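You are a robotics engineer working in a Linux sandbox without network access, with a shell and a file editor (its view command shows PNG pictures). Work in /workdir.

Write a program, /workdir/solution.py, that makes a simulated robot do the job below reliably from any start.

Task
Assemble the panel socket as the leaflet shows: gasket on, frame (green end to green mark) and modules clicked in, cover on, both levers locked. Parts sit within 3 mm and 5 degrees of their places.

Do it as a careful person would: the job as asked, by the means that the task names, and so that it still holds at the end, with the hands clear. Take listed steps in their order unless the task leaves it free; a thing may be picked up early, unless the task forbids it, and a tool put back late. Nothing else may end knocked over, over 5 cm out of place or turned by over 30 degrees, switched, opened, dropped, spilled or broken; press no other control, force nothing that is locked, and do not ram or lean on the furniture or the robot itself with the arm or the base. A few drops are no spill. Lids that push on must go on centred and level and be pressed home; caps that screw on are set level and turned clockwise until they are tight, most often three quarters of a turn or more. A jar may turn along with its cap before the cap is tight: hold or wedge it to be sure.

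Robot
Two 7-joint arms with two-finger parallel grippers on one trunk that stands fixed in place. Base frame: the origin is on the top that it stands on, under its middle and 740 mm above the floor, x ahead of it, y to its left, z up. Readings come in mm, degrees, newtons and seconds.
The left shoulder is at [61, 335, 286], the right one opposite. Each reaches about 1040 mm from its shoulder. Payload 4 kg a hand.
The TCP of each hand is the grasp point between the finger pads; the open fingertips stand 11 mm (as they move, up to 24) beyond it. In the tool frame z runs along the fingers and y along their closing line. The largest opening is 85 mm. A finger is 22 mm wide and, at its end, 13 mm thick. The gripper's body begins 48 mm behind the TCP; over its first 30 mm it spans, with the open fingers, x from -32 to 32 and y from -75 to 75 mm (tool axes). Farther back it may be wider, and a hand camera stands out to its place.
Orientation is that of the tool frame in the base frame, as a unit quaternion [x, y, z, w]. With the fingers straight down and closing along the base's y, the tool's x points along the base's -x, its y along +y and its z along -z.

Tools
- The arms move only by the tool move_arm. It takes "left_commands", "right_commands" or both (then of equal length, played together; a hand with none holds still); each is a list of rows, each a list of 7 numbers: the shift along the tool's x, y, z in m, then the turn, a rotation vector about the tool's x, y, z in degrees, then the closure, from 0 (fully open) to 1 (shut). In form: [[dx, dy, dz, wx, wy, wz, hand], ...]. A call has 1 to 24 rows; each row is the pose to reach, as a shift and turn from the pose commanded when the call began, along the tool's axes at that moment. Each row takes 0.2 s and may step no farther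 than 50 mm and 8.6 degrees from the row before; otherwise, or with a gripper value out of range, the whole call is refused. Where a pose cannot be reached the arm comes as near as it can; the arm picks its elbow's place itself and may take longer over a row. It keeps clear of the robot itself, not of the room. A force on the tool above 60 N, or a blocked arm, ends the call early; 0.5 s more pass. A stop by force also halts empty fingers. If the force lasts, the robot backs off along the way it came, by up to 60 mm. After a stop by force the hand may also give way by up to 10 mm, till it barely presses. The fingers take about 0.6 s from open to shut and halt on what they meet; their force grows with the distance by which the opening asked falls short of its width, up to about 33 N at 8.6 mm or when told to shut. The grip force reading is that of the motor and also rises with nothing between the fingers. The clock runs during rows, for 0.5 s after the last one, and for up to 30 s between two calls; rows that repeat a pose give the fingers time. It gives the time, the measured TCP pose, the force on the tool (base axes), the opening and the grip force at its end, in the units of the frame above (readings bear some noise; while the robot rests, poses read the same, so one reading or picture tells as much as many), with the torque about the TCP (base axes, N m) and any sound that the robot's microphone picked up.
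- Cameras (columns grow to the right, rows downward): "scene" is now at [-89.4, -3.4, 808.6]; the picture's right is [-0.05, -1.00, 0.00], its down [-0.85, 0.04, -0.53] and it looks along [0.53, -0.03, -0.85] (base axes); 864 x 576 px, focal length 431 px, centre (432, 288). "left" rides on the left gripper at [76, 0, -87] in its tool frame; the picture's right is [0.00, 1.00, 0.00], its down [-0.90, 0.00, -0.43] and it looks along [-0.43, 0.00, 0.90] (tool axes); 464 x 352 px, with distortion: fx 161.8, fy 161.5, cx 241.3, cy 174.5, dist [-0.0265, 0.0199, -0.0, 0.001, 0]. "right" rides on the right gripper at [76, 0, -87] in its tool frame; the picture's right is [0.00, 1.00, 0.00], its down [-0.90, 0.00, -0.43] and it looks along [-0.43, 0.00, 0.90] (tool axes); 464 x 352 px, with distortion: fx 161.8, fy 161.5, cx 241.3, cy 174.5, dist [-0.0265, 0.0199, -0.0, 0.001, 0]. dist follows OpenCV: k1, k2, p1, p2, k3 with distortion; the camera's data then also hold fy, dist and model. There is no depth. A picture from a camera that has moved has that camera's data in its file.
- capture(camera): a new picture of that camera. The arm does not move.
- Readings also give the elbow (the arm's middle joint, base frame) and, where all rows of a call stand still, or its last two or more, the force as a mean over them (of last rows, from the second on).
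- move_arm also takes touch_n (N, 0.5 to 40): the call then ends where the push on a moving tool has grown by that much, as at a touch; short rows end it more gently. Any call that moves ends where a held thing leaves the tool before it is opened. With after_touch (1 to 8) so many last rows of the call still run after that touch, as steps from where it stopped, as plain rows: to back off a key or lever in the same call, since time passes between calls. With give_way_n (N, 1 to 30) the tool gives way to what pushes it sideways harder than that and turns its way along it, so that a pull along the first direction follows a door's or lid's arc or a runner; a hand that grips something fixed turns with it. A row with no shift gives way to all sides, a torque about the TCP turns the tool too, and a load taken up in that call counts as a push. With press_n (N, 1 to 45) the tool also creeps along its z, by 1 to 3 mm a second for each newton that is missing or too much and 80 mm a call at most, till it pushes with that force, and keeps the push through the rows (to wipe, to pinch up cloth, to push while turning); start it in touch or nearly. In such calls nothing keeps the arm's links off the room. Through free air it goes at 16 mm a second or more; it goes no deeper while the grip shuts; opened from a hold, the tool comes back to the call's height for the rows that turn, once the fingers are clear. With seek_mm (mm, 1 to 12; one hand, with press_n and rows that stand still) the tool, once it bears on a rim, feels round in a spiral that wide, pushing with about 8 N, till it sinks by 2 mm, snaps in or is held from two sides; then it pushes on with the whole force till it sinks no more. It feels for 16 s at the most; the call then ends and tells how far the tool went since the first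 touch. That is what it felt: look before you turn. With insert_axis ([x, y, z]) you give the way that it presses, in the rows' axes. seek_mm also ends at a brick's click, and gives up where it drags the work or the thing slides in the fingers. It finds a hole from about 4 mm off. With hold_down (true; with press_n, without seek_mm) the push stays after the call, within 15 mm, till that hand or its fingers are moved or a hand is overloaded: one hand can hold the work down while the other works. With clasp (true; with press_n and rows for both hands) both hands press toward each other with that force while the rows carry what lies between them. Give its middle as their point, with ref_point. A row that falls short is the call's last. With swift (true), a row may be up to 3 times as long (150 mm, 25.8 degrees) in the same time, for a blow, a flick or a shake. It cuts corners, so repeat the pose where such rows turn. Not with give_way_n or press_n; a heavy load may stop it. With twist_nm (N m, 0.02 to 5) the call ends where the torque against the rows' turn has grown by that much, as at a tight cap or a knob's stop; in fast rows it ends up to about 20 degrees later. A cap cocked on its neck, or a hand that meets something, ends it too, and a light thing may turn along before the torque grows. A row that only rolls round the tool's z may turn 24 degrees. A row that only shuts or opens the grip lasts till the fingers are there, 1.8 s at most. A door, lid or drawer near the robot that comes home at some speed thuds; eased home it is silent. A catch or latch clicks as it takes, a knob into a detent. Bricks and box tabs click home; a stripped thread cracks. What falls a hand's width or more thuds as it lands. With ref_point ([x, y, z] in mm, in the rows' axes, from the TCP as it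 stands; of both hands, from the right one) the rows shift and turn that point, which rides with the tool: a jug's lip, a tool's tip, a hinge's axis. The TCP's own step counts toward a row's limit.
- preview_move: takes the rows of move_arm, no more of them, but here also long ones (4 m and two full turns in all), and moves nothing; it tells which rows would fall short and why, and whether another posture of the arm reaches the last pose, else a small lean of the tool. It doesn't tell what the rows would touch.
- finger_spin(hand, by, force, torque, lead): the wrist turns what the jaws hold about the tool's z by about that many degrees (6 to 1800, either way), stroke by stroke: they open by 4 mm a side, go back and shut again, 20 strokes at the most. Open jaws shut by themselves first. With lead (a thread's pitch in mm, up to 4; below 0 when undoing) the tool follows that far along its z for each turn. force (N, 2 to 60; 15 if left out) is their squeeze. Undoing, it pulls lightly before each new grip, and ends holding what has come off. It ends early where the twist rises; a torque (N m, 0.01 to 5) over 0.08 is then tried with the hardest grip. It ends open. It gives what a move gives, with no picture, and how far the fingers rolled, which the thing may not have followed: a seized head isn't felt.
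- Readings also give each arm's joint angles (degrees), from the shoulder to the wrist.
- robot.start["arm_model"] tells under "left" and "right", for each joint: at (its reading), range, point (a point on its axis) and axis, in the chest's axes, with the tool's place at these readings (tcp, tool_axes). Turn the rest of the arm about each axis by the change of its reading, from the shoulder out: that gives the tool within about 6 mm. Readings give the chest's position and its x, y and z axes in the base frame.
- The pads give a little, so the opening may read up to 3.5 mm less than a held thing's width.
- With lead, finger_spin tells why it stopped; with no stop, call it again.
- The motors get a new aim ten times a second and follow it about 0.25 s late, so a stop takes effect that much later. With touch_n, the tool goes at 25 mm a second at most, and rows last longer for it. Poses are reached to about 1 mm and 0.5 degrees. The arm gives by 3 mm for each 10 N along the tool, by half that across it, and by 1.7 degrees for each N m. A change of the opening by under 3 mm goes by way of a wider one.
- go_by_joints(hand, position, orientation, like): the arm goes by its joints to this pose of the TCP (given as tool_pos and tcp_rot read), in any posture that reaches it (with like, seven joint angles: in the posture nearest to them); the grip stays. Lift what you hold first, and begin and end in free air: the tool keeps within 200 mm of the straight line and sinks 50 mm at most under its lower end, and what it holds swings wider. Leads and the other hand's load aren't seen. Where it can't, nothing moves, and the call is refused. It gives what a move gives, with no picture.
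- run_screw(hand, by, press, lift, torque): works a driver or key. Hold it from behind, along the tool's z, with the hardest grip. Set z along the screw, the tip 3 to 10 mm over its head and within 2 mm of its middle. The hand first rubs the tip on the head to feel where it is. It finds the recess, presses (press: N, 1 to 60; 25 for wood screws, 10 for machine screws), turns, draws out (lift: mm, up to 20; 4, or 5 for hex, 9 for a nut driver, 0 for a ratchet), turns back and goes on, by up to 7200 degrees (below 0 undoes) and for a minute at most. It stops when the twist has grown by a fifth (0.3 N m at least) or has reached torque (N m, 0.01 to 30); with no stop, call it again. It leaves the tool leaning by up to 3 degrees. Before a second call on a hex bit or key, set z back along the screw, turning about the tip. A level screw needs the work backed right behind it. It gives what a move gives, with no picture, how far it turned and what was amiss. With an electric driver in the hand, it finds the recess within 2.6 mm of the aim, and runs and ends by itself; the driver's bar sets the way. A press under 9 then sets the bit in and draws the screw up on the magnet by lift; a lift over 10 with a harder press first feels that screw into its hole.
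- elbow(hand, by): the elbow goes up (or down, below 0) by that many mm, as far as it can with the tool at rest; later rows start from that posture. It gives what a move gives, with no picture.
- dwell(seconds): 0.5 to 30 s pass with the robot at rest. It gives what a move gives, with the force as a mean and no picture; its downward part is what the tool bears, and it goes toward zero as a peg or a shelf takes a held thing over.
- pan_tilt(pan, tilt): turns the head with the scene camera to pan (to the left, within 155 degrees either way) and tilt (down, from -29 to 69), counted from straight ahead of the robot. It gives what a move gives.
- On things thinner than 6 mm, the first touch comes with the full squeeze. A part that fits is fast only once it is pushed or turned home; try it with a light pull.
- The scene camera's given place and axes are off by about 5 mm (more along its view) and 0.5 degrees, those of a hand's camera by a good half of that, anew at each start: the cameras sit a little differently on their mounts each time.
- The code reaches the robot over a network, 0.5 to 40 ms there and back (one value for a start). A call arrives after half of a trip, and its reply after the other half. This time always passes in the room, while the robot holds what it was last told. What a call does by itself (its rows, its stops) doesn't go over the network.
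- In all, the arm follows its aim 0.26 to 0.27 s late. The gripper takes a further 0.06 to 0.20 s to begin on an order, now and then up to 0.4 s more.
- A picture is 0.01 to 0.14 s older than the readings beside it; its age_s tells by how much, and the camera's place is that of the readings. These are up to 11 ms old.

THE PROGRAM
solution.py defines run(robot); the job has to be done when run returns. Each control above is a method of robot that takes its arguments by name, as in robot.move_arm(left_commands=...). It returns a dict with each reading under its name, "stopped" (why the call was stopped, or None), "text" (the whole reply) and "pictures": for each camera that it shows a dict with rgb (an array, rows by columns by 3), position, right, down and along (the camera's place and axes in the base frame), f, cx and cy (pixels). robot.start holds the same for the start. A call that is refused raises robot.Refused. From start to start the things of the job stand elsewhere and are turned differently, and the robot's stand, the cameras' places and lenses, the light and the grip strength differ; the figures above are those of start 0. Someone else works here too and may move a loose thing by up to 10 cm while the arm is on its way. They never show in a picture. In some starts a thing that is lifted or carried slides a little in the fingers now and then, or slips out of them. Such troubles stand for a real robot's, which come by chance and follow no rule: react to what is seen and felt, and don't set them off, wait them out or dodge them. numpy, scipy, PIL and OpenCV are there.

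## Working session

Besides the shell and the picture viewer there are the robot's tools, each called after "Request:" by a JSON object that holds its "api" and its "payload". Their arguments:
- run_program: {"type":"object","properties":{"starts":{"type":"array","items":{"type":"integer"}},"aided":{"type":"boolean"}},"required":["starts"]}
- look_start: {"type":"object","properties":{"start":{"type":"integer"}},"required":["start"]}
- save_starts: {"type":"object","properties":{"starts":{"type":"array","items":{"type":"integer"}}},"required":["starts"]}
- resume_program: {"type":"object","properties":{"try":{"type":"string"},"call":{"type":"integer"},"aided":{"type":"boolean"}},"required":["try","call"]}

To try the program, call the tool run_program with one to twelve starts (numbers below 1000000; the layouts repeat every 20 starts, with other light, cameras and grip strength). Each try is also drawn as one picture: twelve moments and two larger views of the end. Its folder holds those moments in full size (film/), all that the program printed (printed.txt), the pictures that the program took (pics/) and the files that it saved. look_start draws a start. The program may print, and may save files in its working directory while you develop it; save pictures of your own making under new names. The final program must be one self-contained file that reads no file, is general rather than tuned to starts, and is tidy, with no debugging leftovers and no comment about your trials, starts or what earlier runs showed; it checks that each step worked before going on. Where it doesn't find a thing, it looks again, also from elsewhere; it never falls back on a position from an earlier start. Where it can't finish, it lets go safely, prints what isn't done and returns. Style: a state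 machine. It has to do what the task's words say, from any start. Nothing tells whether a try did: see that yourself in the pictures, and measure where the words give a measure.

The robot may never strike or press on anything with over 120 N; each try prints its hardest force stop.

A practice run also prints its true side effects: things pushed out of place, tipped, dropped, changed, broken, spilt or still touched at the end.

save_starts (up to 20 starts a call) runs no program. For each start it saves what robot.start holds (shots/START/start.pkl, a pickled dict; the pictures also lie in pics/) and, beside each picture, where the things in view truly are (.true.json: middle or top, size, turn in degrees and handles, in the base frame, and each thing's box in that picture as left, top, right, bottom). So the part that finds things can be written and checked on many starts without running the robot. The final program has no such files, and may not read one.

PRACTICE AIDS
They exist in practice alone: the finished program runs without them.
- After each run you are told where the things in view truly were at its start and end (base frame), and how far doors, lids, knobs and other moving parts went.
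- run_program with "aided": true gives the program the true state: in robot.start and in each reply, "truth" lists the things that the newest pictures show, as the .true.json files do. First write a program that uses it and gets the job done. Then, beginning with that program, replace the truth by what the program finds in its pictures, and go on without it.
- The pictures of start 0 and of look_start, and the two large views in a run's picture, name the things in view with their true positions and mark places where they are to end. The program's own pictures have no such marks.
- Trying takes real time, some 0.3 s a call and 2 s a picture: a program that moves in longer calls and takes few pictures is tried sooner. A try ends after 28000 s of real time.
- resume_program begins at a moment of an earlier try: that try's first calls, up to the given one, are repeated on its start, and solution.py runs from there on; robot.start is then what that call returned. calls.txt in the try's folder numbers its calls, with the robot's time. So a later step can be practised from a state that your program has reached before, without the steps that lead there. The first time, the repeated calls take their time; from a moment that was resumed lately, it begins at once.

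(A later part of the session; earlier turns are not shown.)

```bash
cd /workdir; cat src/0_header.py src/a_geometry.py src/b_shapes.py
```

```text
"""Assembles the panel socket: gasket, frame, six modules, cover, both levers.

The hand cameras find each thing by fitting its known shape to the pictures. For each part a grasp is
planned that is clear of its neighbours both where it lies and where it goes; a part that has no such
grasp is first set down on a free spot. The class Assembly at the end is the state machine.
"""
import itertools
from collections import Counter
from copy import copy
from dataclasses import dataclass
from enum import Enum, auto
from functools import cached_property

import cv2
import numpy as np
from scipy.spatial.transform import Rotation

# ======================================================================== geometry
# Poses are 4x4 matrices; lengths are in mm and angles in degrees.

X, Y, Z = np.eye(3)


def shift(*offset):
    pose = np.eye(4)
    pose[:3, 3] = offset[0] if len(offset) == 1 else offset
    return pose


def pose_of(position, rotation):
    pose = shift(position)
    pose[:3, :3] = rotation.as_matrix()
    return pose


def turn(rotvec):
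    pose = np.eye(4)
    pose[:3, :3] = cv2.Rodrigues(np.radians(np.asarray(rotvec, float)))[0]
    return pose


def turn_about(point, rotvec):
    return shift(point) @ turn(rotvec) @ shift(-np.asarray(point, float))


def flat(x, y, z, yaw):
    return shift(x, y, z) @ turn(yaw * Z)


def inverse(pose):
    result = np.eye(4)
    result[:3, :3] = pose[:3, :3].T
    result[:3, 3] = -pose[:3, 3] @ pose[:3, :3]
    return result


def apply(pose, points):
    return np.asarray(points, float) @ pose[:3, :3].T + pose[:3, 3]


def rotvec_between(start, end):
    """The turn from one pose to another, about the base's axes."""
    return Rotation.from_matrix(end[:3, :3] @ start[:3, :3].T).as_rotvec(degrees=True)


def angle_between(start, end):
    return float(np.linalg.norm(rotvec_between(start, end)))


def distance(start, end):
    return float(np.linalg.norm(end[:3, 3] - start[:3, 3]))


def blend(start, end, share):
    pose = turn(share * rotvec_between(start, end)) @ start
    pose[:3, 3] = (1 - share) * start[:3, 3] + share * end[:3, 3]
    return pose


def at_height(pose, height):
    return shift(0, 0, height - pose[2, 3]) @ pose


def yaw_of(pose):
    return float(np.degrees(np.arctan2(pose[1, 0], pose[0, 0])))


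def unit(vector):
    return vector / (np.linalg.norm(vector, axis=-1, keepdims=True) + 1e-9)


def box(x, y, z):
    """A box as its low and high corner; a single number stands for a span centred on zero."""
    spans = [(-span / 2, span / 2) if np.isscalar(span) else sorted(span) for span in (x, y, z)]
    return np.array(spans, float).T


def corners(solid):
    return np.array(list(itertools.product(*solid.T)))


def crosses(solids, starts, end):
    """Which of the lines from the starts to the end pass through one of the boxes."""
    ray = (end - starts)[:, None]
    ray[np.abs(ray) < 1e-6] = 1e-6
    low, high = ((solids[:, side] - starts[:, None]) / ray for side in (0, 1))
    enter, leave = np.minimum(low, high).max(axis=2), np.maximum(low, high).min(axis=2)
    return ((enter < leave) & (leave > 0) & (enter < 1)).any(axis=1)


@dataclass(eq=False)
class Body:
    """Boxes that stand at a common pose."""
    solids: np.ndarray
    pose: np.ndarray

    def extent(self, axes):
        """The middle and the half length of each box along each of the axes."""
        middle = apply(self.pose, self.solids.mean(axis=1)) @ axes.T
        return middle, (self.solids[:, 1] - self.solids[:, 0]) / 2 @ np.abs(axes @ self.pose[:3, :3]).T

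    def lowest(self):
        middle, half = self.extent(Z[None])
        return float((middle - half).min())

    def highest(self):
        middle, half = self.extent(Z[None])
        return float((middle + half).max())

    def gap(self, other):
        """The width of the gap between two bodies, by separating axes; below zero where they overlap."""
        mine, theirs = self.pose[:3, :3].T, other.pose[:3, :3].T
        axes = np.vstack([mine, theirs, unit(np.cross(mine[:, None], theirs).reshape(-1, 3) + 1e-4 * Z)])
        (middle, half), (other_middle, other_half) = self.extent(axes), other.extent(axes)
        return float((np.abs(middle[:, None] - other_middle) - half[:, None] - other_half).max(axis=2).min())

    def hides(self, points, eye, margin):
        """Which points the body, grown by the margin, hides from the eye."""
        back = inverse(self.pose)
        points, eye, solids = apply(back, points), apply(back, eye), self.solids + [[-margin], [margin]]
        hidden = crosses(np.array([[solids[:, 0].min(axis=0), solids[:, 1].max(axis=0)]]), points, eye)
        if len(solids) > 1 and hidden.any():
            hidden[hidden] = crosses(solids, points[hidden], eye)
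        return hidden

# ======================================================================== shapes
# Each shape has its origin under its middle, with z up.

class Shape:
    """What a thing looks like: solid boxes, and points on the edges that show in a picture."""

    def __init__(self, solids, spacing):
        self.solids = self.shell = np.array(solids)  # a hollow thing's shell is less than its solids
        self.pins = []  # boxes that stand out from it, which the fingers have to keep off
        self.spacing = spacing
        low, high = self.solids[:, 0].min(axis=0), self.solids[:, 1].max(axis=0)
        self.middle, self.span, self.size = (low + high) / 2, high - low, max(high - low)
        self.corners = corners(np.array([low, high]))
        self.point, self.along, self.inward = (np.zeros((0, 3)) for _ in range(3))
        self.faces = np.zeros((0, 2, 3))
        self.contrast = np.zeros(0)
        self.outline_only = np.zeros(0, bool)
        self.swatch = np.zeros((0, 3))
        self.swatch_face = np.zeros((0, 3))
        self.swatch_colour = np.zeros(0, str)

    def add_swatches(self, xs, ys, zs, face=Z, colour=""):
        """Points of a face at which the thing's own colour shows, or the one that is named."""
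        points = np.array(list(itertools.product(xs, ys, zs)), float)
        self.swatch = np.vstack([self.swatch, points])
        self.swatch_face = np.vstack([self.swatch_face, [face] * len(points)])
        self.swatch_colour = np.append(self.swatch_colour, [colour] * len(points))
        return self

    def add_edge(self, start, end, faces, inward, contrast=0, outline_only=False):
        """contrast is 1 where the inward side is the brighter one, -1 where it is darker, else 0."""
        start, end = np.array(start, float), np.array(end, float)
        count = max(1, round(np.linalg.norm(end - start) / self.spacing) - 1)
        shares = np.arange(1, count + 1)[:, None] / (count + 1)
        self.point = np.vstack([self.point, start + shares * (end - start)])
        self.along = np.vstack([self.along, [unit(end - start)] * count])
        self.inward = np.vstack([self.inward, [inward] * count])
        self.faces = np.vstack([self.faces, [faces] * count])
        self.contrast = np.append(self.contrast, [contrast] * count)
        self.outline_only = np.append(self.outline_only, [outline_only] * count)

    def add_box(self, solid, hollow=False, **style):
        """The edges of a box, or the two rims of an upright opening."""
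        for axis, (a, b) in itertools.product(range(3), itertools.product((0, 1), repeat=2)):
            if hollow and axis == 2:
                continue
            i, j = [k for k in range(3) if k != axis]
            ends = solid.copy()
            ends[:, i], ends[:, j] = solid[a, i], solid[b, j]
            faces = np.array([np.eye(3)[i] * (2 * a - 1) * (-1 if hollow else 1), np.eye(3)[j] * (2 * b - 1)])
            self.add_edge(*ends, faces, -faces.sum(axis=0), **style)
        return self

    def add_rectangle(self, x, y, z, contrast=0, pose=np.eye(4)):
        """A mark on a face, or the mouth of a pocket."""
        (x0, y0, _), (x1, y1, _) = box(x, y, 0)
        ring = apply(pose, [(x0, y0, z), (x1, y0, z), (x1, y1, z), (x0, y1, z)])
        for start, end in zip(ring, np.roll(ring, -1, axis=0)):
            up = pose[:3, 2]
            self.add_edge(start, end, [up, up], np.cross(up, unit(end - start)), contrast)
        return self


SLOT_X = (np.arange(6) - 2.5) * 17.5
MARK_Y, MARK_Z = -45.8, 12.8
SHOULDER_Z, COLLAR_Z = 62.0, 75.0
LEVER_PIVOT, OPEN_BAR, LOCKED_BAR = (40, 0, 52), (82.5, 0, 49), (72.2, 0, 80)
LEVER_WIDTH, LEVER_SWING, BAR_RADIUS = 61.0, 45.0, 5.5
MODULE_SIZE = np.array([15.0, 30.0, 34.0])
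HOLE_PITCH = 4.9
FRAME_HEIGHT, COVER_HEIGHT = 22.0, 41.0
LEAFLET_COLUMN = 100.5


def walls(x, y, z, thickness):
    """Four boxes that form a ring of this outer size."""
    return ([box((end * x / 2, end * (x / 2 - thickness)), y, z) for end in (-1, 1)]
            + [box(x, (side * y / 2, side * (y / 2 - thickness)), z) for side in (-1, 1)])


def socket_shape():
    solids = [box(150, 120, (0, 11)), box(108, (-55, -37), (0, MARK_Z - 1)), box(134, 62, (0, 36)),
              box(124, 52, (0, SHOULDER_Z))]
    for end in (-1, 1):
        solids += [box((end * 55.2, end * 58), 44, (0, COLLAR_Z - 2)),
                   box(116, (end * 18.8, end * 22), (0, COLLAR_Z - 2)),
                   box((end * 77, end * 89), 60, (43, 55))]
        for side in (-1, 1):
            solids += [box((end * 33, end * 89), (side * 26, side * 30.5), (43, 62)),
                       box((end * 58, end * 78), (side * 26, side * 33), (55, 79)),
                       box((end * 59, end * 69), (side * 42, side * 52), (0, 16))]
    shape = Shape(solids, 2.5)
    shape.add_rectangle(149.1, 119.2, 10.7, contrast=-1)
    shape.add_rectangle(109.8, 37.0, 73.2, contrast=-1)
    for x in SLOT_X:
        shape.add_rectangle((x - 7.2, x + 7.2), (MARK_Y - 7.1, MARK_Y + 7.1), MARK_Z, contrast=1)
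    return shape.add_swatches(np.linspace(-65, 65, 7), (-56, 42, 53), [11])


def gasket_shape():
    shape = Shape(walls(124, 52, (0, 5), 3.6), 3)
    shape.add_box(box(124, 52, (0, 5)), contrast=-1, outline_only=True)
    shape.add_box(box(116.8, 44.8, (0, 5)), hollow=True, contrast=-1, outline_only=True)
    for face in (Z, -Z, Y, -Y, X):
        shape.add_swatches(np.linspace(-50, 50, 6), (-24.2, 24.2), [3], face)
        shape.add_swatches((-60.2, 60.2), (-14, 0, 14), [3], face)
    return shape


def frame_shape():
    body = box(108.6, 36.6, (0, FRAME_HEIGHT))
    shape = Shape([body], 3).add_box(body, outline_only=True)
    for x in SLOT_X:
        shape.add_rectangle((x - 7.7, x + 7.7), 31, FRAME_HEIGHT - 0.3, contrast=-1)
    for side in (-1, 1):
        shape.add_swatches(SLOT_X, [side * 18.3], (5, 17), side * Y, "metal")
        shape.add_swatches((51.5, 52.5, 53.5), [side * 18.3], (15, 19), side * Y, "green")
    shape.add_swatches(SLOT_X, (-10, 10), [0], -Z, "metal").add_swatches([-54.3], (-10, 0, 10), (5, 17), -X, "metal")
    shape.add_swatches([54.3], (-13, -8, 8, 13), (15, 19), X, "green")
    return shape.add_swatches(SLOT_X, (-9, 0, 9), [FRAME_HEIGHT])


def block_shape(x, y, z, spacing, inset, ribs=0):
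    solid = box(x, y, (0, z))
    shape = Shape([solid] + [box(x - 25, y - 25, (z, z + ribs))] * (ribs > 0), spacing).add_box(solid)
    for axis, side in itertools.product(range(3), (0, 1)):
        spans = list(np.linspace(solid[0] + inset, solid[1] - inset, 3).T)
        spans[axis] = [solid[side, axis]]
        shape.add_swatches(*spans, face=np.eye(3)[axis] * (2 * side - 1))
    return shape


def cover_shape():
    """A box that is open below, with pins for the levers."""
    shape = block_shape(124, 52, 38.2, 3, 7, ribs=COVER_HEIGHT - 38.2)
    shape.add_rectangle(117, 45, 0, contrast=-1, pose=turn(180 * X))
    shape.pins = [box((end * 37, end * 43), 64, (7, 13)) for end in (-1, 1)]
    shape.shell = np.array(walls(124, 52, (0, 38), 3.5) + [box(124, 52, (36, 38))])
    shape.swatch_colour = np.where(shape.swatch_face[:, 2] < 0, "shade", "")
    return shape


def signal_module_shape():
    """White on a white table, it shows best by the holes in its top."""
    shape = block_shape(*MODULE_SIZE, 2, 2.2)
    for x, y in itertools.product((-3, 3), HOLE_PITCH * np.arange(-2, 3)):
        shape.add_rectangle((x - 1.1, x + 1.1), (y - 1.1, y + 1.1), MODULE_SIZE[2], contrast=-1)
    return shape


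def board_shape():
    shape = Shape([box(144, 230, (0, 4)), box((-40, -32), 230, (0, 14)), box((32, 40), 230, (0, 14))], 6)
    return shape.add_rectangle(144, 230, 3).add_swatches((-60, -20, 20, 60), np.linspace(-103, 103, 6), [4])


def leaflet_shape():
    """In the frame of its leaning face, from the middle of its lower edge. It has eight pictures in a ruled grid."""
    shape = Shape([box(436, (-8, 305), (-60, 0)), box(436, (0, 190), (-170, 0))], 8).add_rectangle(420, (0, 297), 0)
    for x in LEAFLET_COLUMN * np.arange(-1, 2):
        shape.add_edge((x, 6, 0), (x, 268, 0), [Z, Z], X)
    for y in (137.5, 268.5):
        shape.add_edge((-201, y, 0), (201, y, 0), [Z, Z], Y)
    return shape.add_swatches(np.add.outer(LEAFLET_COLUMN * np.arange(-1.5, 2), (-22, 0, 22)).ravel(),
                              (40, 70, 170, 200), [0])


ROBOT = Body(np.array([box(100, 100, (0, 100)), box((-130, 110), 70, (100, 170)), box((-150, 30), 90, (100, 700)),
                       box((10, 110), (280, 380), (0, 340)), box((10, 110), (-280, -380), (0, 340))]), np.eye(4))
LEAFLET = leaflet_shape()
LEAFLET_SHEET = np.array(list(itertools.product(range(-220, 221, 4), range(-8, 305, 4), [0])))
LEAFLET_RIDGE = np.array([(x, 297, 0) for x in range(-210, 211, 20)])
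BOARD = board_shape()
STAND = block_shape(140, 130, 6, 6, 10, ribs=6)
SOCKET = socket_shape()
GASKET = gasket_shape()
FRAME = frame_shape()
COVER = cover_shape()
MODULE = block_shape(*MODULE_SIZE, 2, 2.2)
SIGNAL_MODULE = signal_module_shape()


def fingertip_reach(width):
    """How far the fingertips stand beyond the TCP at this opening."""
    return float(np.sqrt(57.5 ** 2 - (width / 2 - 5.7) ** 2) - 33.2)


def gripper_solids(width):
    """The hand in the tool frame; the two fingertips come first."""
    tip, pad = fingertip_reach(width), width / 2
    layers = [(22, 0, 13, tip - 38, tip), (27, 5, 21, tip - 45, tip - 24), (30, 2, 32, tip - 60, tip - 39)]
    solids = [box(x, (side * (pad + inner), side * (pad + outer)), (back, front))
              for x, inner, outer, back, front in layers for side in (-1, 1)]
    solids += [box(40, (side * max(pad - 12, 0), side * (pad + 32)), (-90, tip - 50)) for side in (-1, 1)]
    solids += [box(40, 136, (-90, -50)), box(76, 90, (-140, -64)),
               box((38, 98), 36, (-125, -70)), box((0, 88), 100, (-180, -130)), box(90, 90, (-350, -140))]
    return np.array(solids)
```

```bash
cd /workdir; cat src/c_vision.py
```

```text
# ======================================================================== pictures

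NOMINAL_MOUNT = shift(76.3, 0, -86.4) @ turn(-25.54 * Y) @ turn(90 * Z)

COLOURS = {  # ranges of hue, saturation and brightness
    "orange": ((12, 34), (0.45, 1), (0.55, 2)),
    "yellow": ((44, 64), (0.45, 1), (0.6, 2)),
    "green": ((95, 155), (0.35, 1), (0.2, 2)),
    "blue": ((200, 222), (0.42, 1), (0.78, 2)),
    "navy": ((210, 235), (0.35, 1), (0.25, 0.72)),
    "purple": ((252, 290), (0.28, 1), (0.45, 2)),
    "white": ((0, 360), (0, 0.16), (0.82, 2)),
    "grey": ((0, 360), (0, 0.14), (0.62, 0.9)),
    "metal": ((0, 360), (0, 0.16), (0.5, 2)),
    "slate": ((0, 360), (0, 0.2), (0.38, 0.64)),
    "shade": ((0, 360), (0, 0.25), (0.15, 0.72)),
    "black": ((0, 360), (0, 1), (0, 0.5)),
}


def ramp(values, low, high):
    return np.clip((values - low) / (high - low), 0, 1)


def band(values, low, high, fade):
    return ramp(values, low - fade, low) * ramp(-values, -high - fade, -high)


class View:
    """A picture with its camera. A hand camera's pose follows from the tool's pose and its mount."""

    def __init__(self, picture, arm=None):
        self.rgb = picture["rgb"].astype(np.float32)
        self.focal = np.array([picture["f"], picture.get("fy", picture["f"])])
        self.centre = np.array([picture["cx"], picture["cy"]])
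        self.lens = picture.get("dist", np.zeros(5))
        self.maps = {}
        self.arm = arm
        if arm:
            self.tool = arm.pose
            self.hand = Body(gripper_solids(arm.width)[:10], self.tool)
        else:
            self.hand = None
            self.placed = shift(picture["position"])
            axes = np.column_stack([picture["right"], picture["down"], picture["along"]])
            self.placed[:3, :3] = Rotation.from_matrix(axes).as_matrix()

    @property
    def camera(self):
        return self.tool @ self.arm.mount if self.arm else self.placed

    def project(self, points):
        """Pixel coordinates (column, row); what lies outside the lens's field lands far off the picture."""
        local = apply(inverse(self.camera), points)
        depth = np.maximum(local[..., 2], 1.0)
        x, y = np.clip(local[..., 0] / depth, -3, 3), np.clip(local[..., 1] / depth, -3, 3)
        k1, k2, p1, p2, k3 = self.lens
        r2 = np.minimum(x * x + y * y, 4.0)
        scale = np.where(local[..., 2] > 1, 1 + r2 * (k1 + r2 * (k2 + r2 * k3)), 1e3)
        bent = np.stack([x * scale + 2 * p1 * x * y + p2 * (r2 + 2 * x * x),
                         y * scale + p1 * (r2 + 2 * y * y) + 2 * p2 * x * y], axis=-1)
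        return bent * self.focal + self.centre - 0.5

    def inside(self, pixels, border=3):
        limit = np.array(self.rgb.shape[1::-1]) - 1 - border
        return ((pixels > border) & (pixels < limit)).all(axis=-1)

    def shows(self, points, others):
        """Which points lie in the picture with neither the hand nor another thing in front."""
        eye = self.camera[:3, 3]
        shown = self.inside(self.project(points))
        for body in [*others, *([self.hand] if self.hand else [])]:
            shown &= ~body.hides(points, eye, 0.8)
        return shown

    @cached_property
    def open(self):
        """1 where the picture shows the room, 0 on the hand and at the border."""
        mask = np.zeros(self.rgb.shape[:2], np.float32)
        mask[2:-2, 2:-2] = 1
        for solid in self.hand.solids if self.hand else []:
            outline = np.clip(self.project(apply(self.tool, corners(solid))), -999, 999)
            cv2.fillConvexPoly(mask, cv2.convexHull(outline.astype(np.int32)), 0)
        return cv2.erode(mask, np.ones((5, 5)))

    def ignore(self, points):
        """Takes the pixels round these points out of all searches."""
        pixels = self.project(points)
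        columns, rows = pixels[self.inside(pixels, 0)].round().astype(int).T
        mask = np.ones_like(self.open)
        mask[rows, columns] = 0
        self.open *= cv2.erode(mask, np.ones((7, 7)))

    @cached_property
    def tones(self):
        """Hue, saturation and brightness, with the table counted as white."""
        pixels = self.rgb[::3, ::3][self.open[::3, ::3] > 0]
        pale = pixels[np.ptp(pixels, axis=1) < 0.25 * pixels.max(axis=1)]
        table = np.median(pale[pale.sum(axis=1) >= np.percentile(pale.sum(axis=1), 40)], axis=0)
        smooth = cv2.GaussianBlur(self.rgb, (0, 0), 0.7)
        hue, saturation, brightness = cv2.split(cv2.cvtColor(smooth / table, cv2.COLOR_RGB2HSV))
        glare = 0.13 * ramp(table.min(), 236, 252) * (smooth.max(axis=2) < 252)
        return hue, saturation, brightness * (1 - glare)

    @cached_property
    def grain(self):
        """The strength (up to 1) and the doubled angle of the edge at each pixel, as a vector."""
        smooth = cv2.GaussianBlur(self.rgb, (0, 0), 0.7)
        dx, dy = cv2.Sobel(smooth, -1, 1, 0) / 8, cv2.Sobel(smooth, -1, 0, 1) / 8
        energy = (dx * dx + dy * dy).mean(axis=2)
        level = energy + 0.3 * cv2.dilate(energy, np.ones((5, 5))) + 5
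        return np.dstack([(dx * dx - dy * dy).mean(axis=2), 2 * (dx * dy).mean(axis=2)]) / level[..., None]

    @cached_property
    def busy(self):
        """How much edges of several directions meet round each pixel, from 0 to 1."""
        strength = cv2.GaussianBlur(np.linalg.norm(self.grain, axis=2), (0, 0), 6)
        mixed = strength - np.linalg.norm(cv2.GaussianBlur(self.grain, (0, 0), 6), axis=2)
        return ramp(mixed, 0.02, 0.25)

    def edge_map(self, blur):
        if blur not in self.maps:
            self.maps[blur] = cv2.GaussianBlur(self.grain, (0, 0), blur) * np.hypot(1, blur * 0.8)
        return self.maps[blur]

    def paint(self, colour):
        """How much each pixel is of the named colour, from 0 to 1."""
        if colour not in self.maps:
            hue, saturation, brightness = self.tones
            if colour == "print":
                share = ramp(cv2.GaussianBlur(np.linalg.norm(self.grain, axis=2), (0, 0), 4), 0.1, 0.3)
            elif colour == "ink":
                share = ramp(-cv2.GaussianBlur(brightness, (0, 0), 1.5), -0.85, -0.65) * self.paint("print")
            elif colour == "cord":  # thin, and darker than what lies on both sides
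                beside = cv2.morphologyEx(brightness, cv2.MORPH_CLOSE, np.ones((9, 9))) + 1e-3
                share = ramp(1 - brightness / beside, 0.1, 0.35) * ramp(0.35 * beside - brightness, -0.27, -0.15)
            elif colour == "barred":
                share = ramp(cv2.GaussianBlur(self.paint("black"), (0, 0), 3), 0.1, 0.35) * self.paint("print")
            else:
                hues, saturations, brightnesses = COLOURS[colour]
                share = band(hue, *hues, 8) * band(saturation, *saturations, 0.1) * band(brightness, *brightnesses, 0.1)
            self.maps[colour] = share.astype(np.float32)
        return self.maps[colour]

    def smear(self, colour, blur):
        """The colour's share; that of thin lines is widened, so that a pose which is a little off still meets them."""
        if colour != "cord":
            return self.paint(colour)
        if (colour, blur) not in self.maps:
            widened = cv2.GaussianBlur(self.paint(colour), (0, 0), blur) * np.hypot(1, blur / 2)
            self.maps[colour, blur] = np.minimum(widened, 1)
        return self.maps[colour, blur]

    def edges_of(self, shape, pose, others):
        """The edge points that show: their indices, places, pixels and inward normals in the picture."""
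        eye = self.camera[:3, 3]
        facing = np.einsum("nfk,nk->nf", shape.faces, unit(apply(inverse(pose), eye) - shape.point))
        outline = (facing.max(axis=1) > 0.03) & (facing.min(axis=1) < 0.03)
        crease = (facing.min(axis=1) > 0.12) & ~shape.outline_only
        index = np.flatnonzero(outline | crease)
        points = apply(pose, shape.point[index])
        keep = self.shows(points, others) & ~Body(shape.solids, pose).hides(points, eye, -0.6)
        index, points = index[keep], points[keep]
        pixels = self.project(points)
        run = self.project(points + shape.along[index] @ pose[:3, :3].T) - pixels
        normals = unit(run[:, ::-1] * [1, -1])
        inward = self.project(points + shape.inward[index] @ pose[:3, :3].T) - pixels
        normals *= np.where((inward * normals).sum(axis=1) < 0, -1, 1)[:, None]
        return index, points, pixels, normals

    def find_edges(self, pixels, normals, contrast, reach):
        """For each pixel, the offset along its normal of the likeliest edge nearby, and that edge's strength."""
        steps = np.arange(-reach - 1, reach + 1.01, 0.25)
        lines = pixels[:, None] + steps[:, None] * normals[:, None]
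        sideways = normals[:, None, ::-1] * [1, -1]
        profile = np.mean([sample(self.rgb, lines + k * sideways) for k in (-1, 0, 1)], axis=0)
        change = profile[:, 6:] - profile[:, :-6]
        steps = steps[3:-3]
        slope = np.linalg.norm(change, axis=2)
        peak = (slope[:, 1:-1] >= slope[:, :-2]) & (slope[:, 1:-1] > slope[:, 2:])
        peak &= change[:, 1:-1].sum(axis=2) * contrast[:, None] >= 0
        strength = np.where(peak, slope[:, 1:-1], 0)
        best = np.argmax(np.sqrt(strength) * np.exp(-(steps[1:-1] / reach) ** 2), axis=1)
        rows = np.arange(len(best))
        before, top, after = (slope[rows, best + k] for k in range(3))
        between = np.clip(0.5 * (before - after) / (before - 2 * top + after - 1e-6), -1, 1)
        return steps[best + 1] + 0.25 * between, strength[rows, best]

    def slopes(self, points, normals):
        """How many pixels each point moves along its normal for a millimetre along each base axis."""
        pixels = self.project(points)
        return np.column_stack([((self.project(points + 0.1 * axis) - pixels) * normals).sum(axis=1) * 10
                                for axis in (X, Y, Z)])


def sample(image, pixels):
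    """Bilinear values of an image at a 2D array of pixel coordinates."""
    return cv2.remap(image, pixels.astype(np.float32), None, cv2.INTER_LINEAR, borderMode=cv2.BORDER_REPLICATE)


# ======================================================================== fitting shapes to pictures

FREE = np.array([20, 20, 20, 20, 20, 20.0])
LEVEL = np.array([20, 20, 0.05, 0.02, 0.02, 20])
MOUNT_SPREAD = np.array([3, 3, 5, 0.4, 0.4, 0.4])
FROM_COARSE = (24, 20, 16, 12, 10, 8, 6, 4, 3, 2, 2, 1.5)


@dataclass
class Fit:
    pose: np.ndarray
    support: float
    enclosure: float


def fit_shape(shape, pose, views, spread=FREE, others=(), reaches=(4, 3, 2, 2, 1.5), prior=None, axes=np.eye(3),
              calibrate=None):
    """Moves the shape till its edges lie on those in the pictures.

    spread is how far (mm, degrees, in the given axes) it is expected to be from the prior pose. With
    calibrate, that arm's camera mount is fitted as well. support is the share of edge points that were
    met, and enclosure tells whether these lie on several sides of the shape.
    """
    prior = pose if prior is None else prior
    stiffness = np.zeros((12, 12))
    stiffness[:3, :3] = stiffness[3:6, 3:6] = axes.T
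    stiffness[:6] /= spread[:, None]
    stiffness[6:, 6:] = np.diag(1 / MOUNT_SPREAD)
    for reach in reaches:
        middle = apply(pose, shape.middle)
        rows, offsets, strengths, sides = [], [], [], []
        for view in views:
            index, points, pixels, normals = view.edges_of(shape, pose, others)
            if len(index) == 0:
                continue
            offset, strength = view.find_edges(pixels, normals, shape.contrast[index], reach)
            slopes = view.slopes(points, normals)
            row = np.zeros((len(index), 12))
            row[:, :3], row[:, 3:6] = slopes, np.radians(np.cross(points - middle, slopes))
            if calibrate and view.arm is calibrate:
                camera = view.camera
                row[:, 6:9] = -slopes @ camera[:3, :3]
                row[:, 9:] = -np.radians(np.cross(points - camera[:3, 3], slopes)) @ camera[:3, :3]
            rows.append(row)
            offsets.append(offset)
            strengths.append(strength)
            sides.append(unit(slopes * [1, 1, 0]))
        if not rows:
            return Fit(pose, 0.0, 0.0)
        rows, offsets = np.vstack(rows), np.concatenate(offsets)
        trust = np.clip((np.concatenate(strengths) - 4) / 12, 0, 1)
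        drift = np.zeros(12)
        drift[:6] = [*(middle - apply(prior, shape.middle)), *rotvec_between(prior, pose)]
        if calibrate:
            moved = inverse(NOMINAL_MOUNT) @ calibrate.mount
            drift[6:] = [*moved[:3, 3], *rotvec_between(np.eye(4), moved)]
        step = np.zeros(12)
        for scale in (reach / 2, reach / 3, reach / 4, reach / 4):
            weights = 0.5 * trust / (1 + ((offsets - rows @ step) / scale) ** 2)
            step = np.linalg.solve(rows.T @ (weights[:, None] * rows) + stiffness.T @ stiffness,
                                   rows.T @ (weights * offsets) - stiffness.T @ stiffness @ drift)
        pose = shift(step[:3]) @ turn_about(middle, step[3:6]) @ pose
        if calibrate:
            calibrate.mount = calibrate.mount @ shift(step[6:9]) @ turn(step[9:])
    met = trust * np.exp(-((offsets - rows @ step) / 0.9) ** 2)
    level = [axis for axis in pose[:3, :3].T if abs(axis[2]) < abs(pose[2, :3]).max()]
    on_side = np.maximum(np.vstack(sides) @ np.transpose([*level, *np.negative(level)]) - 0.4, 0)
    by_side = np.sort(met @ on_side / (on_side.sum(axis=0) + 1))
    return Fit(pose, float(met.mean()), float(min(1, by_side[1] / 0.45)))
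```

```bash
cd /workdir; cat src/d_finding.py
```

```text
# ======================================================================== finding things

TALLEST_THING, TALLEST_PART, TALLEST_FALLEN_PART = 275.0, 60.0, 140.0


@dataclass(eq=False)
class Kind:
    """A sort of thing: how it looks, and how it may rest."""
    name: str
    shape: Shape
    colour: str
    grid: float  # the step of the search for it
    rests: tuple = (np.eye(4),)  # its poses on the table
    loose: bool = False
    rolls: tuple = (0,)  # how it may lean on something else
    repeat: tuple = ()  # the shift after which its pattern looks nearly the same
    grip_span: float = 0.27  # how far off its middle it may be gripped, as a share of its length
    full_turn: float = 180.0

    @property
    def is_module(self):
        return self.shape in (MODULE, SIGNAL_MODULE)

    def turns(self):
        return np.arange(0, self.full_turn, min(180 * self.grid / self.shape.size, 22.5))


@dataclass(eq=False)
class Thing:
    kind: Kind
    pose: np.ndarray
    rating: float = 1.0
    fitted: bool = False

    @property
    def body(self):
        return Body(self.kind.shape.solids, self.pose)

    @property
    def middle(self):
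        return apply(self.pose, self.kind.shape.middle)

    @property
    def swatches(self):
        return apply(self.pose, self.kind.shape.swatch)


def best_of(things):
    return max(things, key=lambda thing: thing.rating)


def resting(shape, rotvec=(0, 0, 0), height=0.0):
    """The shape turned about its middle and set down at that height over the origin."""
    pose = turn(rotvec) @ shift(-shape.middle)
    return shift(0, 0, height - Body(shape.solids, pose).lowest()) @ pose


def levelled(shape, pose, floor=0.0):
    """The pose, tipped about the shape's middle onto its lowest face and set down at that height."""
    up = max([*pose[:3, :3].T, *-pose[:3, :3].T], key=lambda axis: axis[2])
    pose = turn_about(apply(pose, shape.middle), unit(np.cross(up, Z)) * np.degrees(np.arccos(min(up[2], 1)))) @ pose
    return shift(0, 0, floor - Body(shape.solids, pose).lowest()) @ pose


def rolled(shape, pose, angle):
    """The pose, turned about the shape's x, with its underside at the same height."""
    way = pose @ turn_about(shape.middle, angle * X)
    return shift(0, 0, Body(shape.solids, pose).lowest() - Body(shape.solids, way).lowest()) @ way


def turned_over(part, step):
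    return [rolled(part.kind.shape, part.pose, angle) for angle in range(0, 360, step)]


def rate(kind, poses, views, others, blur):
    """For each pose, how well the pictures show the kind's colour and how well its edges, from 0 to 1."""
    shape, turns, origins = kind.shape, poses[:, :3, :3], poses[:, :3, 3]
    pick = slice(None, None, len(shape.point) // 64 + 1)
    upward = np.maximum(turns[:, 2] @ shape.swatch_face.T - 0.3, 0)
    used = upward.any(axis=0)
    colours = shape.swatch_colour[used]
    swatches, points, ahead = (local @ turns.transpose(0, 2, 1) + origins[:, None] for local in
                               (shape.swatch[used], shape.point[pick], (shape.point + shape.along)[pick]))
    tops, peaks = ((swatches * weight).sum(axis=1) / (weight.sum(axis=1) + 1e-9)
                   for weight in (upward[:, used, None], upward[:, used, None] * np.exp(swatches[..., 2:] / 8)))
    sums = np.zeros((4, len(poses)))
    for view in views:
        seen = view.shows(tops, others)
        seen[~seen] = view.shows(peaks[~seen], others)
        if not seen.any():
            continue
        eye = np.einsum("hji,hj->hi", turns[seen], view.camera[:3, 3] - origins[seen])
        sight = unit(eye - shape.middle)
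        worth = (200 / np.linalg.norm(eye, axis=1)[:, None]) ** 2
        pixels = view.project(swatches[seen])
        weight = worth * sample(view.open, pixels) * upward[seen][:, used]
        weight *= np.maximum(sight @ shape.swatch_face[used].T, 0)
        share = sum(sample(view.smear(name or kind.colour, blur), pixels) * (colours == name) for name in set(colours))
        sums[:2, seen] += (weight * share).sum(axis=1), weight.sum(axis=1)
        facing = [eye @ face.T > (face * shape.point[pick]).sum(axis=1) for face in shape.faces[pick].swapaxes(0, 1)]
        pixels = view.project(points[seen])
        run = view.project(ahead[seen]) - pixels
        dx, dy = run[..., 0], run[..., 1]
        length = np.hypot(dx, dy) + 1e-6
        grain = sample(view.edge_map(blur), pixels)
        answer = (grain[..., 0] * (dy * dy - dx * dx) - grain[..., 1] * 2 * dx * dy) / length ** 2
        shown = (facing[0] ^ facing[1]) + 0.5 * (facing[0] & facing[1] & ~shape.outline_only[pick])
        weight = worth * sample(view.open, pixels) * shown * length / length.max(axis=1, keepdims=True)
        sums[2:, seen] += (weight * answer).sum(axis=1), weight.sum(axis=1)
    return sums[0] / (sums[1] + 0.1), np.maximum(sums[2] / (sums[3] + 1), 0)


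def likelihood(kind, poses, views, others, blur, prior=1.0):
    """How well the pictures show a thing at each of the poses. A loose part can't be sunk in the table."""
    lowest = (poses[:, 2, :3] @ kind.shape.corners.T).min(axis=1) + poses[:, 2, 3]
    scores = prior * (ramp(lowest, -10, -2) if kind.loose else np.ones(len(poses)))
    possible = np.flatnonzero(scores)
    for first in range(0, len(possible), 1000):
        batch = possible[first:first + 1000]
        colour, edges = rate(kind, poses[batch], views, others, blur)
        scores[batch] *= colour * (edges + 0.1)
    return scores


def varied(shape, poses, steps):
    """The poses, each shifted and turned about the shape's middle by its row of six numbers."""
    result = np.tile(np.eye(4), (len(steps), 1, 1))
    result[:, :3, :3] = Rotation.from_rotvec(steps[:, 3:], degrees=True).as_matrix() @ poses[..., :3, :3]
    result[:, :3, 3] = poses[..., :3, 3] + steps[:, :3] + (poses - result)[:, :3, :3] @ shape.middle
    return result


def blobs(kind, rest, views, others, middle, radius, count):
    """The places where the kind's colour shows best in its form, with edges round it, at the height of its top."""
    cell, shape = 3.0, kind.shape
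    span = np.arange(-radius - shape.size / 2, radius + shape.size / 2, cell)
    swatches = apply(rest, shape.swatch[shape.swatch_face @ rest[2, :3] > 0.7])
    rim = apply(rest, shape.point[(shape.faces @ rest[2, :3]).max(axis=1) > 0.7])
    rim = rim[::len(rim) // 24 + 1]
    grid = np.dstack(np.meshgrid(span + middle[0], span + middle[1], swatches[:, 2].mean()))
    sums = np.zeros((4, len(span), len(span)), np.float32)
    shares = [sample(view.paint(kind.colour), view.project(grid)) for view in views]
    hit = sum(shares, sums[0]) > 0.05
    for view, share in zip(views, shares):
        pixels = view.project(grid)
        weight = sample(view.open, pixels) * (200 / np.linalg.norm(grid - view.camera[:3, 3], axis=2)) ** 2
        weight[hit] *= view.shows(grid[hit], others)
        busy = sample(view.busy, pixels) if kind.is_module else 1
        sharp = sample(np.linalg.norm(view.edge_map(2.5), axis=2), pixels)
        sums += weight * share * busy, weight * sharp, weight * share, weight
    reach = int(shape.size / cell) + 5
    inner, edges, outer = (np.pad(cv2.GaussianBlur(total / (sums[3] + 0.02), (0, 0), 1.2), reach) for total in sums[:3])

    def match(image, points, yaw):
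        shifts = np.round(apply(turn(yaw * Z), points)[:, :2] / cell).astype(int) + reach
        return sum(image[y:y + len(span), x:x + len(span)] for x, y in shifts) / len(shifts)

    promise = np.max([match(inner, swatches, yaw) * (0.3 + match(edges, rim, yaw))
                      * (1 - 0.6 * match(outer, rim + 15 * unit(rim * [1, 1, 0]), yaw) if shape is MODULE else 1)
                      for yaw in kind.turns()], axis=0)
    around = np.ones((int(shape.size / 4 / cell) * 2 + 3,) * 2)
    peaks = (promise >= cv2.dilate(promise, around)) & (promise > 0.03) & (np.hypot(span, span[:, None]) <= radius)
    return grid[peaks][np.argsort(-promise[peaks])[:count]] * [1, 1, 0]


def first_guesses(kind, views, others, middle, radius, count):
    """Round each blob, the likeliest poses on a coarse grid of places and turns; the best ones first."""
    steps = [shift(x * kind.grid, y * kind.grid, 0) for x in range(-2, 3) for y in range(-2, 3) if abs(x * y) < 4]
    guesses = []
    for rest in kind.rests:
        pattern = np.array([step @ turn(yaw * Z) for step in steps for yaw in kind.turns()])
        for place in blobs(kind, rest, views, others, middle, radius, 2 * count):
            scores = likelihood(kind, shift(place) @ pattern @ rest, views, others, 2.5)
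            best = shift(place) @ pattern[np.argmax(scores)]
            for roll in kind.rolls:
                poses = best @ np.array(steps) @ rolled(kind.shape, rest, roll)
                scores = likelihood(kind, poses, views, others, 2.5)
                if scores.max() > 0.05:
                    rough = fit_thing(kind, poses[np.argmax(scores)], views, others, LEVEL / 4, reaches=(4, 3, 2))
                    guesses.append((scores.max() * (rough.rating + 0.1), poses[np.argmax(scores)]))
    guesses.sort(key=lambda guess: -guess[0])
    return [pose for score, pose in guesses[:count] if score > 0.15 * guesses[0][0]]


def obstacles(kind, others):
    """The bodies that a thing of this kind can't be sunk in; a module may be in a pocket of the frame."""
    return [body for body in others if not (kind.is_module and body.solids is FRAME.solids)]


def restfulness(kind, poses, others):
    """For each pose, from 0 to 1, how well a part there touches the table or a low thing without being sunk in it."""
    shape = kind.shape
    rim = np.vstack([shape.corners, shape.point[::len(shape.point) // 24 + 1]])
    points = rim @ poses[:, :3, :3].transpose(0, 2, 1) + poses[:, None, :3, 3]
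    least = points[..., 2].min(axis=1)
    for body in obstacles(kind, others):
        for solid in body.solids if body.highest() < TALLEST_FALLEN_PART else ():
            outside = np.abs(apply(inverse(body.pose), points) - solid.mean(axis=0)) - np.ptp(solid, axis=0) / 2
            least = np.minimum(least, outside.max(axis=2).min(axis=1))
    return ramp(least, -10, -3) * ramp(-least, -25, -10)


def tumbled_guesses(kind, views, others, middle, radius, count):
    """Poses of any tilt and height, drawn where the pictures agree on the kind's colour and then varied."""
    shape, random = kind.shape, np.random.default_rng(0)
    cue = "green" if shape is FRAME else ""
    cloud = random.uniform([-radius, -radius, 0], [radius, radius, 135], (500, 500, 3)) + middle * [1, 1, 0]
    sums = np.zeros((2, 500, 500), np.float32)
    for view in views:
        pixels = view.project(cloud)
        weight = sample(view.open, pixels) * [view.shows(row, others) for row in cloud]
        busy = sample(view.busy, pixels) if shape is SIGNAL_MODULE else 1
        sums += weight * busy * sample(view.paint(cue or kind.colour), pixels), weight
    odds = (sums[0] / (sums[1] + 1)).ravel().astype(float) ** 5 + 1e-12
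    anchors = random.choice(shape.swatch[shape.swatch_colour == cue], 40000)
    poses = np.tile(np.eye(4), (len(anchors), 1, 1))
    poses[:, :3, :3] = Rotation.from_quat(random.normal(size=(len(anchors), 4))).as_matrix()
    poses[:, :3, 3] = (random.choice(cloud.reshape(-1, 3), len(anchors), p=odds / odds.sum())
                       - np.einsum("nij,nj->ni", poses[:, :3, :3], anchors))
    scores = likelihood(kind, poses, views, others, 4, restfulness(kind, poses, others))
    for kept, size, blur in ((300, 1, 4), (200, 0.7, 2.5), (120, 0.5, 2.5), (60, 0.3, 1.5), (40, 0.2, 1.5)):
        steps = random.normal(0, size * np.repeat([5, 200 / np.sqrt(shape.size * 10)], 3), (kept, 30, 6))
        steps[:, 0] = 0
        poses = varied(shape, np.repeat(poses[np.argsort(-scores)[:kept]], 30, axis=0), steps.reshape(-1, 6))
        scores = likelihood(kind, poses, views, others, blur, restfulness(kind, poses, others))
        best = scores.reshape(kept, 30).argmax(axis=1) + 30 * np.arange(kept)
        poses, scores = poses[best], scores[best]
    guesses = []
    for pose in poses[np.argsort(-scores)]:
        outline = apply(pose, shape.corners)
        if all(np.linalg.norm(outline[:, None] - other, axis=2).min(axis=1).max() > 6 for _, other in guesses):
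            guesses.append((pose, outline))
    plain_side_up = [pose for fallen in FALLEN_FRAME_KINDS if shape is FRAME
                     for pose in first_guesses(fallen, views, others, middle, radius, 4)]
    return [pose for pose, _ in guesses[:count]] + plain_side_up


def close_in(kind, pose, views, others, spread):
    """Draws poses round the given one, again and again round the best of them."""
    random = np.random.default_rng(0)
    mean, cover = np.zeros(6), np.diag(spread ** 2)
    for blur in (2.5, 2.5, 2.5, 1.5, 1.5, 1.5, 0.8, 0.8):
        draws = random.multivariate_normal(mean, cover, 120, method="cholesky")
        order = np.argsort(-likelihood(kind, varied(kind.shape, pose, draws), views, others, blur))[:14]
        steps = draws[order] - mean
        mean, cover = draws[order].mean(axis=0), 0.25 * cover + 0.75 * steps.T @ steps / len(steps)
    return varied(kind.shape, pose, mean[None])[0]


def spill(kind, pose, views, others):
    """How much of the kind's colour shows just outside its outline."""
    shares = []
    for view in views:
        _, _, pixels, normals = view.edges_of(kind.shape, pose, others)
        outline = cv2.convexHull(view.project(apply(pose, kind.shape.corners)).astype(np.float32))
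        beside = [point for point in pixels - 4 * normals if cv2.pointPolygonTest(outline, point, True) < -3]
        shares += list(sample(view.paint(kind.colour), np.array([beside]))[0]) if beside else []
    return float(np.mean(shares)) if shares else 0.0


def fit_thing(kind, pose, views, others, spread, **options):
    """The thing whose edges lie nearest to this pose, rated from 0 to 1."""
    fit = fit_shape(kind.shape, pose, views, spread, others, **{"reaches": (3, 2, 2, 1.5), **options})
    colour = rate(kind, fit.pose[None], views, others, 0.8)[0][0]
    if kind.shape is MODULE:
        colour *= 1 - spill(kind, fit.pose, views, others)
    gap = min((Body(kind.shape.shell, fit.pose).gap(body) for body in obstacles(kind, others)), default=0)
    return Thing(kind, fit.pose, float(colour * fit.support * fit.enclosure * ramp(gap, -15, -3)))


def best_repeat(thing, views, others, spread):
    """The thing, or a better fit some repeats of its pattern to either side."""
    for side in (-1, 1) if thing.kind.repeat else ():
        for _ in range(3):
            rival = fit_thing(thing.kind, thing.pose @ shift(side * np.array(thing.kind.repeat)), views, others, spread)
            if rival.rating <= thing.rating:
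                break
            thing = rival
    return thing


def floors_round(body, others):
    """The heights at which a body may stand: the table's, and the tops of the boxes close to it."""
    boxes = [Body(solid[None], other.pose) for other in others if other.gap(body) < 6 for solid in other.solids]
    return {0} | {round(near.highest()) for near in boxes if near.gap(body) < 6}


def refine(kind, pose, views, others):
    """The thing that the pictures show near this pose; unless they show it leaning, it stands level."""
    views = [view for view in views if view.shows(apply(pose, kind.shape.point[::7]), []).any()]

    def best_near(start, spread):
        thing = fit_thing(kind, close_in(kind, start, views, others, spread), views, others, spread * 1.5)
        return best_repeat(thing, views, others, spread * 1.5)

    level_spread = np.array([kind.grid * 0.7] * 2 + [0.03, 0.02, 0.02, 6])
    if not kind.loose:
        return best_near(pose, level_spread)
    free_spread = np.maximum(level_spread, [0, 0, 5, 6, 6, 0])
    free = best_near(pose, free_spread)
    propped = any(free.body.gap(body) < 3 for body in others)
    if propped:
        free = best_of([free, fit_thing(kind, pose, views, others, FREE / 3), best_near(free.pose, free_spread * 1.4),
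                        fit_thing(kind, pose, views, others, FREE, reaches=FROM_COARSE[-6:])])
    poses = [levelled(kind.shape, free.pose, floor) for floor in floors_round(free.body, others)]
    poses = [pose for pose in poses if distance(pose, free.pose) < 12 and angle_between(pose, free.pose) < 22]
    if not poses:
        return free
    level = best_of([fit_thing(kind, pose, views, others, LEVEL) for pose in poses]
                    + [best_near(pose, level_spread) for pose in poses])
    if propped:
        free = best_of([free, fit_thing(kind, level.pose, views, others, FREE / 3)])
    leans = angle_between(free.pose, levelled(kind.shape, free.pose)) > 2.5 or distance(free.pose, level.pose) > 5
    return free if leans and level.rating < (0.88 if propped else 0.6) * free.rating else level


def find(kind, views, others, middle, radius, count=4, guesses=()):
    """What may be things of this kind round a place, the best first."""
    guesses = [*guesses, *first_guesses(kind, views, others, middle, radius, count)]
    found = []
    for thing in sorted((refine(kind, pose, views, others) for pose in guesses), key=lambda thing: -thing.rating):
        if all(np.linalg.norm(thing.middle - other.middle) > 14 and thing.body.gap(other.body) > -4 for other in found):
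            found.append(thing)
    return found


def find_leaflet(views, socket):
    """The leaflet stands somewhere round the socket and faces it."""
    poses = np.array([socket.pose @ turn(yaw * Z) @ shift(x, y, 0) @ LEAFLET_KIND.rests[0] for yaw in range(0, 360, 6)
                      for x in range(-160, 161, 20) for y in range(140, 341, 20)])
    scores = likelihood(LEAFLET_KIND, poses, views, [], 2.5)
    return best_of(refine(LEAFLET_KIND, pose, views, []) for pose in poses[np.argsort(-scores)[:4]])


def patch_of(thing, points, face, views, others):
    """For each picture that shows it well, the pixels of a patch on one of the thing's faces."""
    points, face = apply(thing.pose, points), thing.pose[:3, :3] @ face
    return [(view, view.project(points)[None]) for view in views
            if unit(view.camera[:3, 3] - points.mean(axis=0)) @ face > 0.4 and view.shows(points, others).all()]


def holes_on(part, views, others):
    """How spotted the face is that the part's pose takes for its top; None where no picture shows it."""
    span = part.kind.shape.span
    long, short = (X, Y) if span[0] > span[1] else (Y, X)
    steps = np.linspace(-0.385, 0.385, int(long @ span * 0.8))
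    points = [span * (step * long + side * short + Z) for step in steps for side in np.linspace(-0.24, 0.24, 5)]
    trend = np.vander(steps, 3)
    spots = []
    for view, pixels in patch_of(part, points, Z, views, others):
        lines = sample(view.rgb, pixels).reshape(len(steps), -1)
        rest = lines - trend @ np.linalg.lstsq(trend, lines, rcond=None)[0]
        spots.append(rest.reshape(-1, 3).std(axis=0).max() / lines.reshape(-1, 3).mean(axis=0).max())
    return max(spots, default=None)


def green_at(pose, views, others):
    """How green the +x end of a frame at this pose is."""
    points = apply(pose, [(x, y, z) for x in (52, 56) for y in (-3, 0, 3) for z in (14, 18, 22)])
    shares = []
    for view in views:
        pixels = view.project(points)[view.shows(points, others)]
        shares += list(sample(view.paint("green"), pixels[None])[0]) if len(pixels) else []
    return float(np.mean(shares)) if shares else 0.0


def lever_reach(end, view):
    """How far out a lever's bar stands against the table, seen from over the cover's end."""
    xs = np.arange(70, 96, 0.25)
    points = apply(end, [[(x, y, LOCKED_BAR[2]) for x in xs] for y in range(-20, 21, 5)])
    return xs[np.argmax(np.gradient(sample(view.rgb, view.project(points)).mean(axis=(0, 2))))]


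def marked_kind(socket, slot_x, views):
    """The kind of module whose colour the plate shows beside a slot; None where no picture shows it."""
    points = [(slot_x + x, MARK_Y + y, MARK_Z) for x in (-3, 0, 3) for y in (-3, 0, 3)]
    patches = patch_of(socket, points, Z, views, [Body(SOCKET.solids[2:], socket.pose)])
    return max(MODULE_KINDS, key=lambda kind: sum(
        sample(view.paint(kind.colour), pixels).mean() for view, pixels in patches)) if patches else None


SOCKET_KIND = Kind("socket", SOCKET, "navy", 10, full_turn=360)
LEAFLET_KIND = Kind("leaflet", LEAFLET, "ink", 20, (shift(0, 0, 4.3) @ turn(60 * X),), repeat=(LEAFLET_COLUMN, 0, 0))
BOARD_KIND = Kind("board", BOARD, "yellow", 12)
STAND_KIND = Kind("stand", STAND, "slate", 12)
GASKET_KIND = Kind("gasket", GASKET, "cord", 6, (shift(0, 0, 9),), loose=True, grip_span=0.19)
FRAME_KIND = Kind("frame", FRAME, "barred", 6, (shift(0, 0, 4),), loose=True, rolls=(0, -20, 20),
                  repeat=(17.5, 0, 0), grip_span=0.38)
FALLEN_FRAME_KINDS = [Kind("frame", FRAME, "metal", 6, (resting(FRAME, angle * X, 4),), loose=True, rolls=(0, -20, 20),
                           full_turn=180 if angle == 180 else 360) for angle in (90, 180, 270)]
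COVER_KIND = Kind("cover", COVER, "grey", 7, (shift(0, 0, 4),), loose=True, rolls=(0, -16, 16),
                  grip_span=0.19)
MODULE_RESTS = (np.eye(4), resting(MODULE, 90 * Y))
MODULE_KINDS = [Kind(colour + " module", MODULE, colour, 5, MODULE_RESTS, loose=True)
                for colour in ("orange", "yellow", "blue", "purple")]
MODULE_KINDS += [Kind("white module", SIGNAL_MODULE, "white", 5, MODULE_RESTS, loose=True, repeat=(0, HOLE_PITCH, 0))]
```

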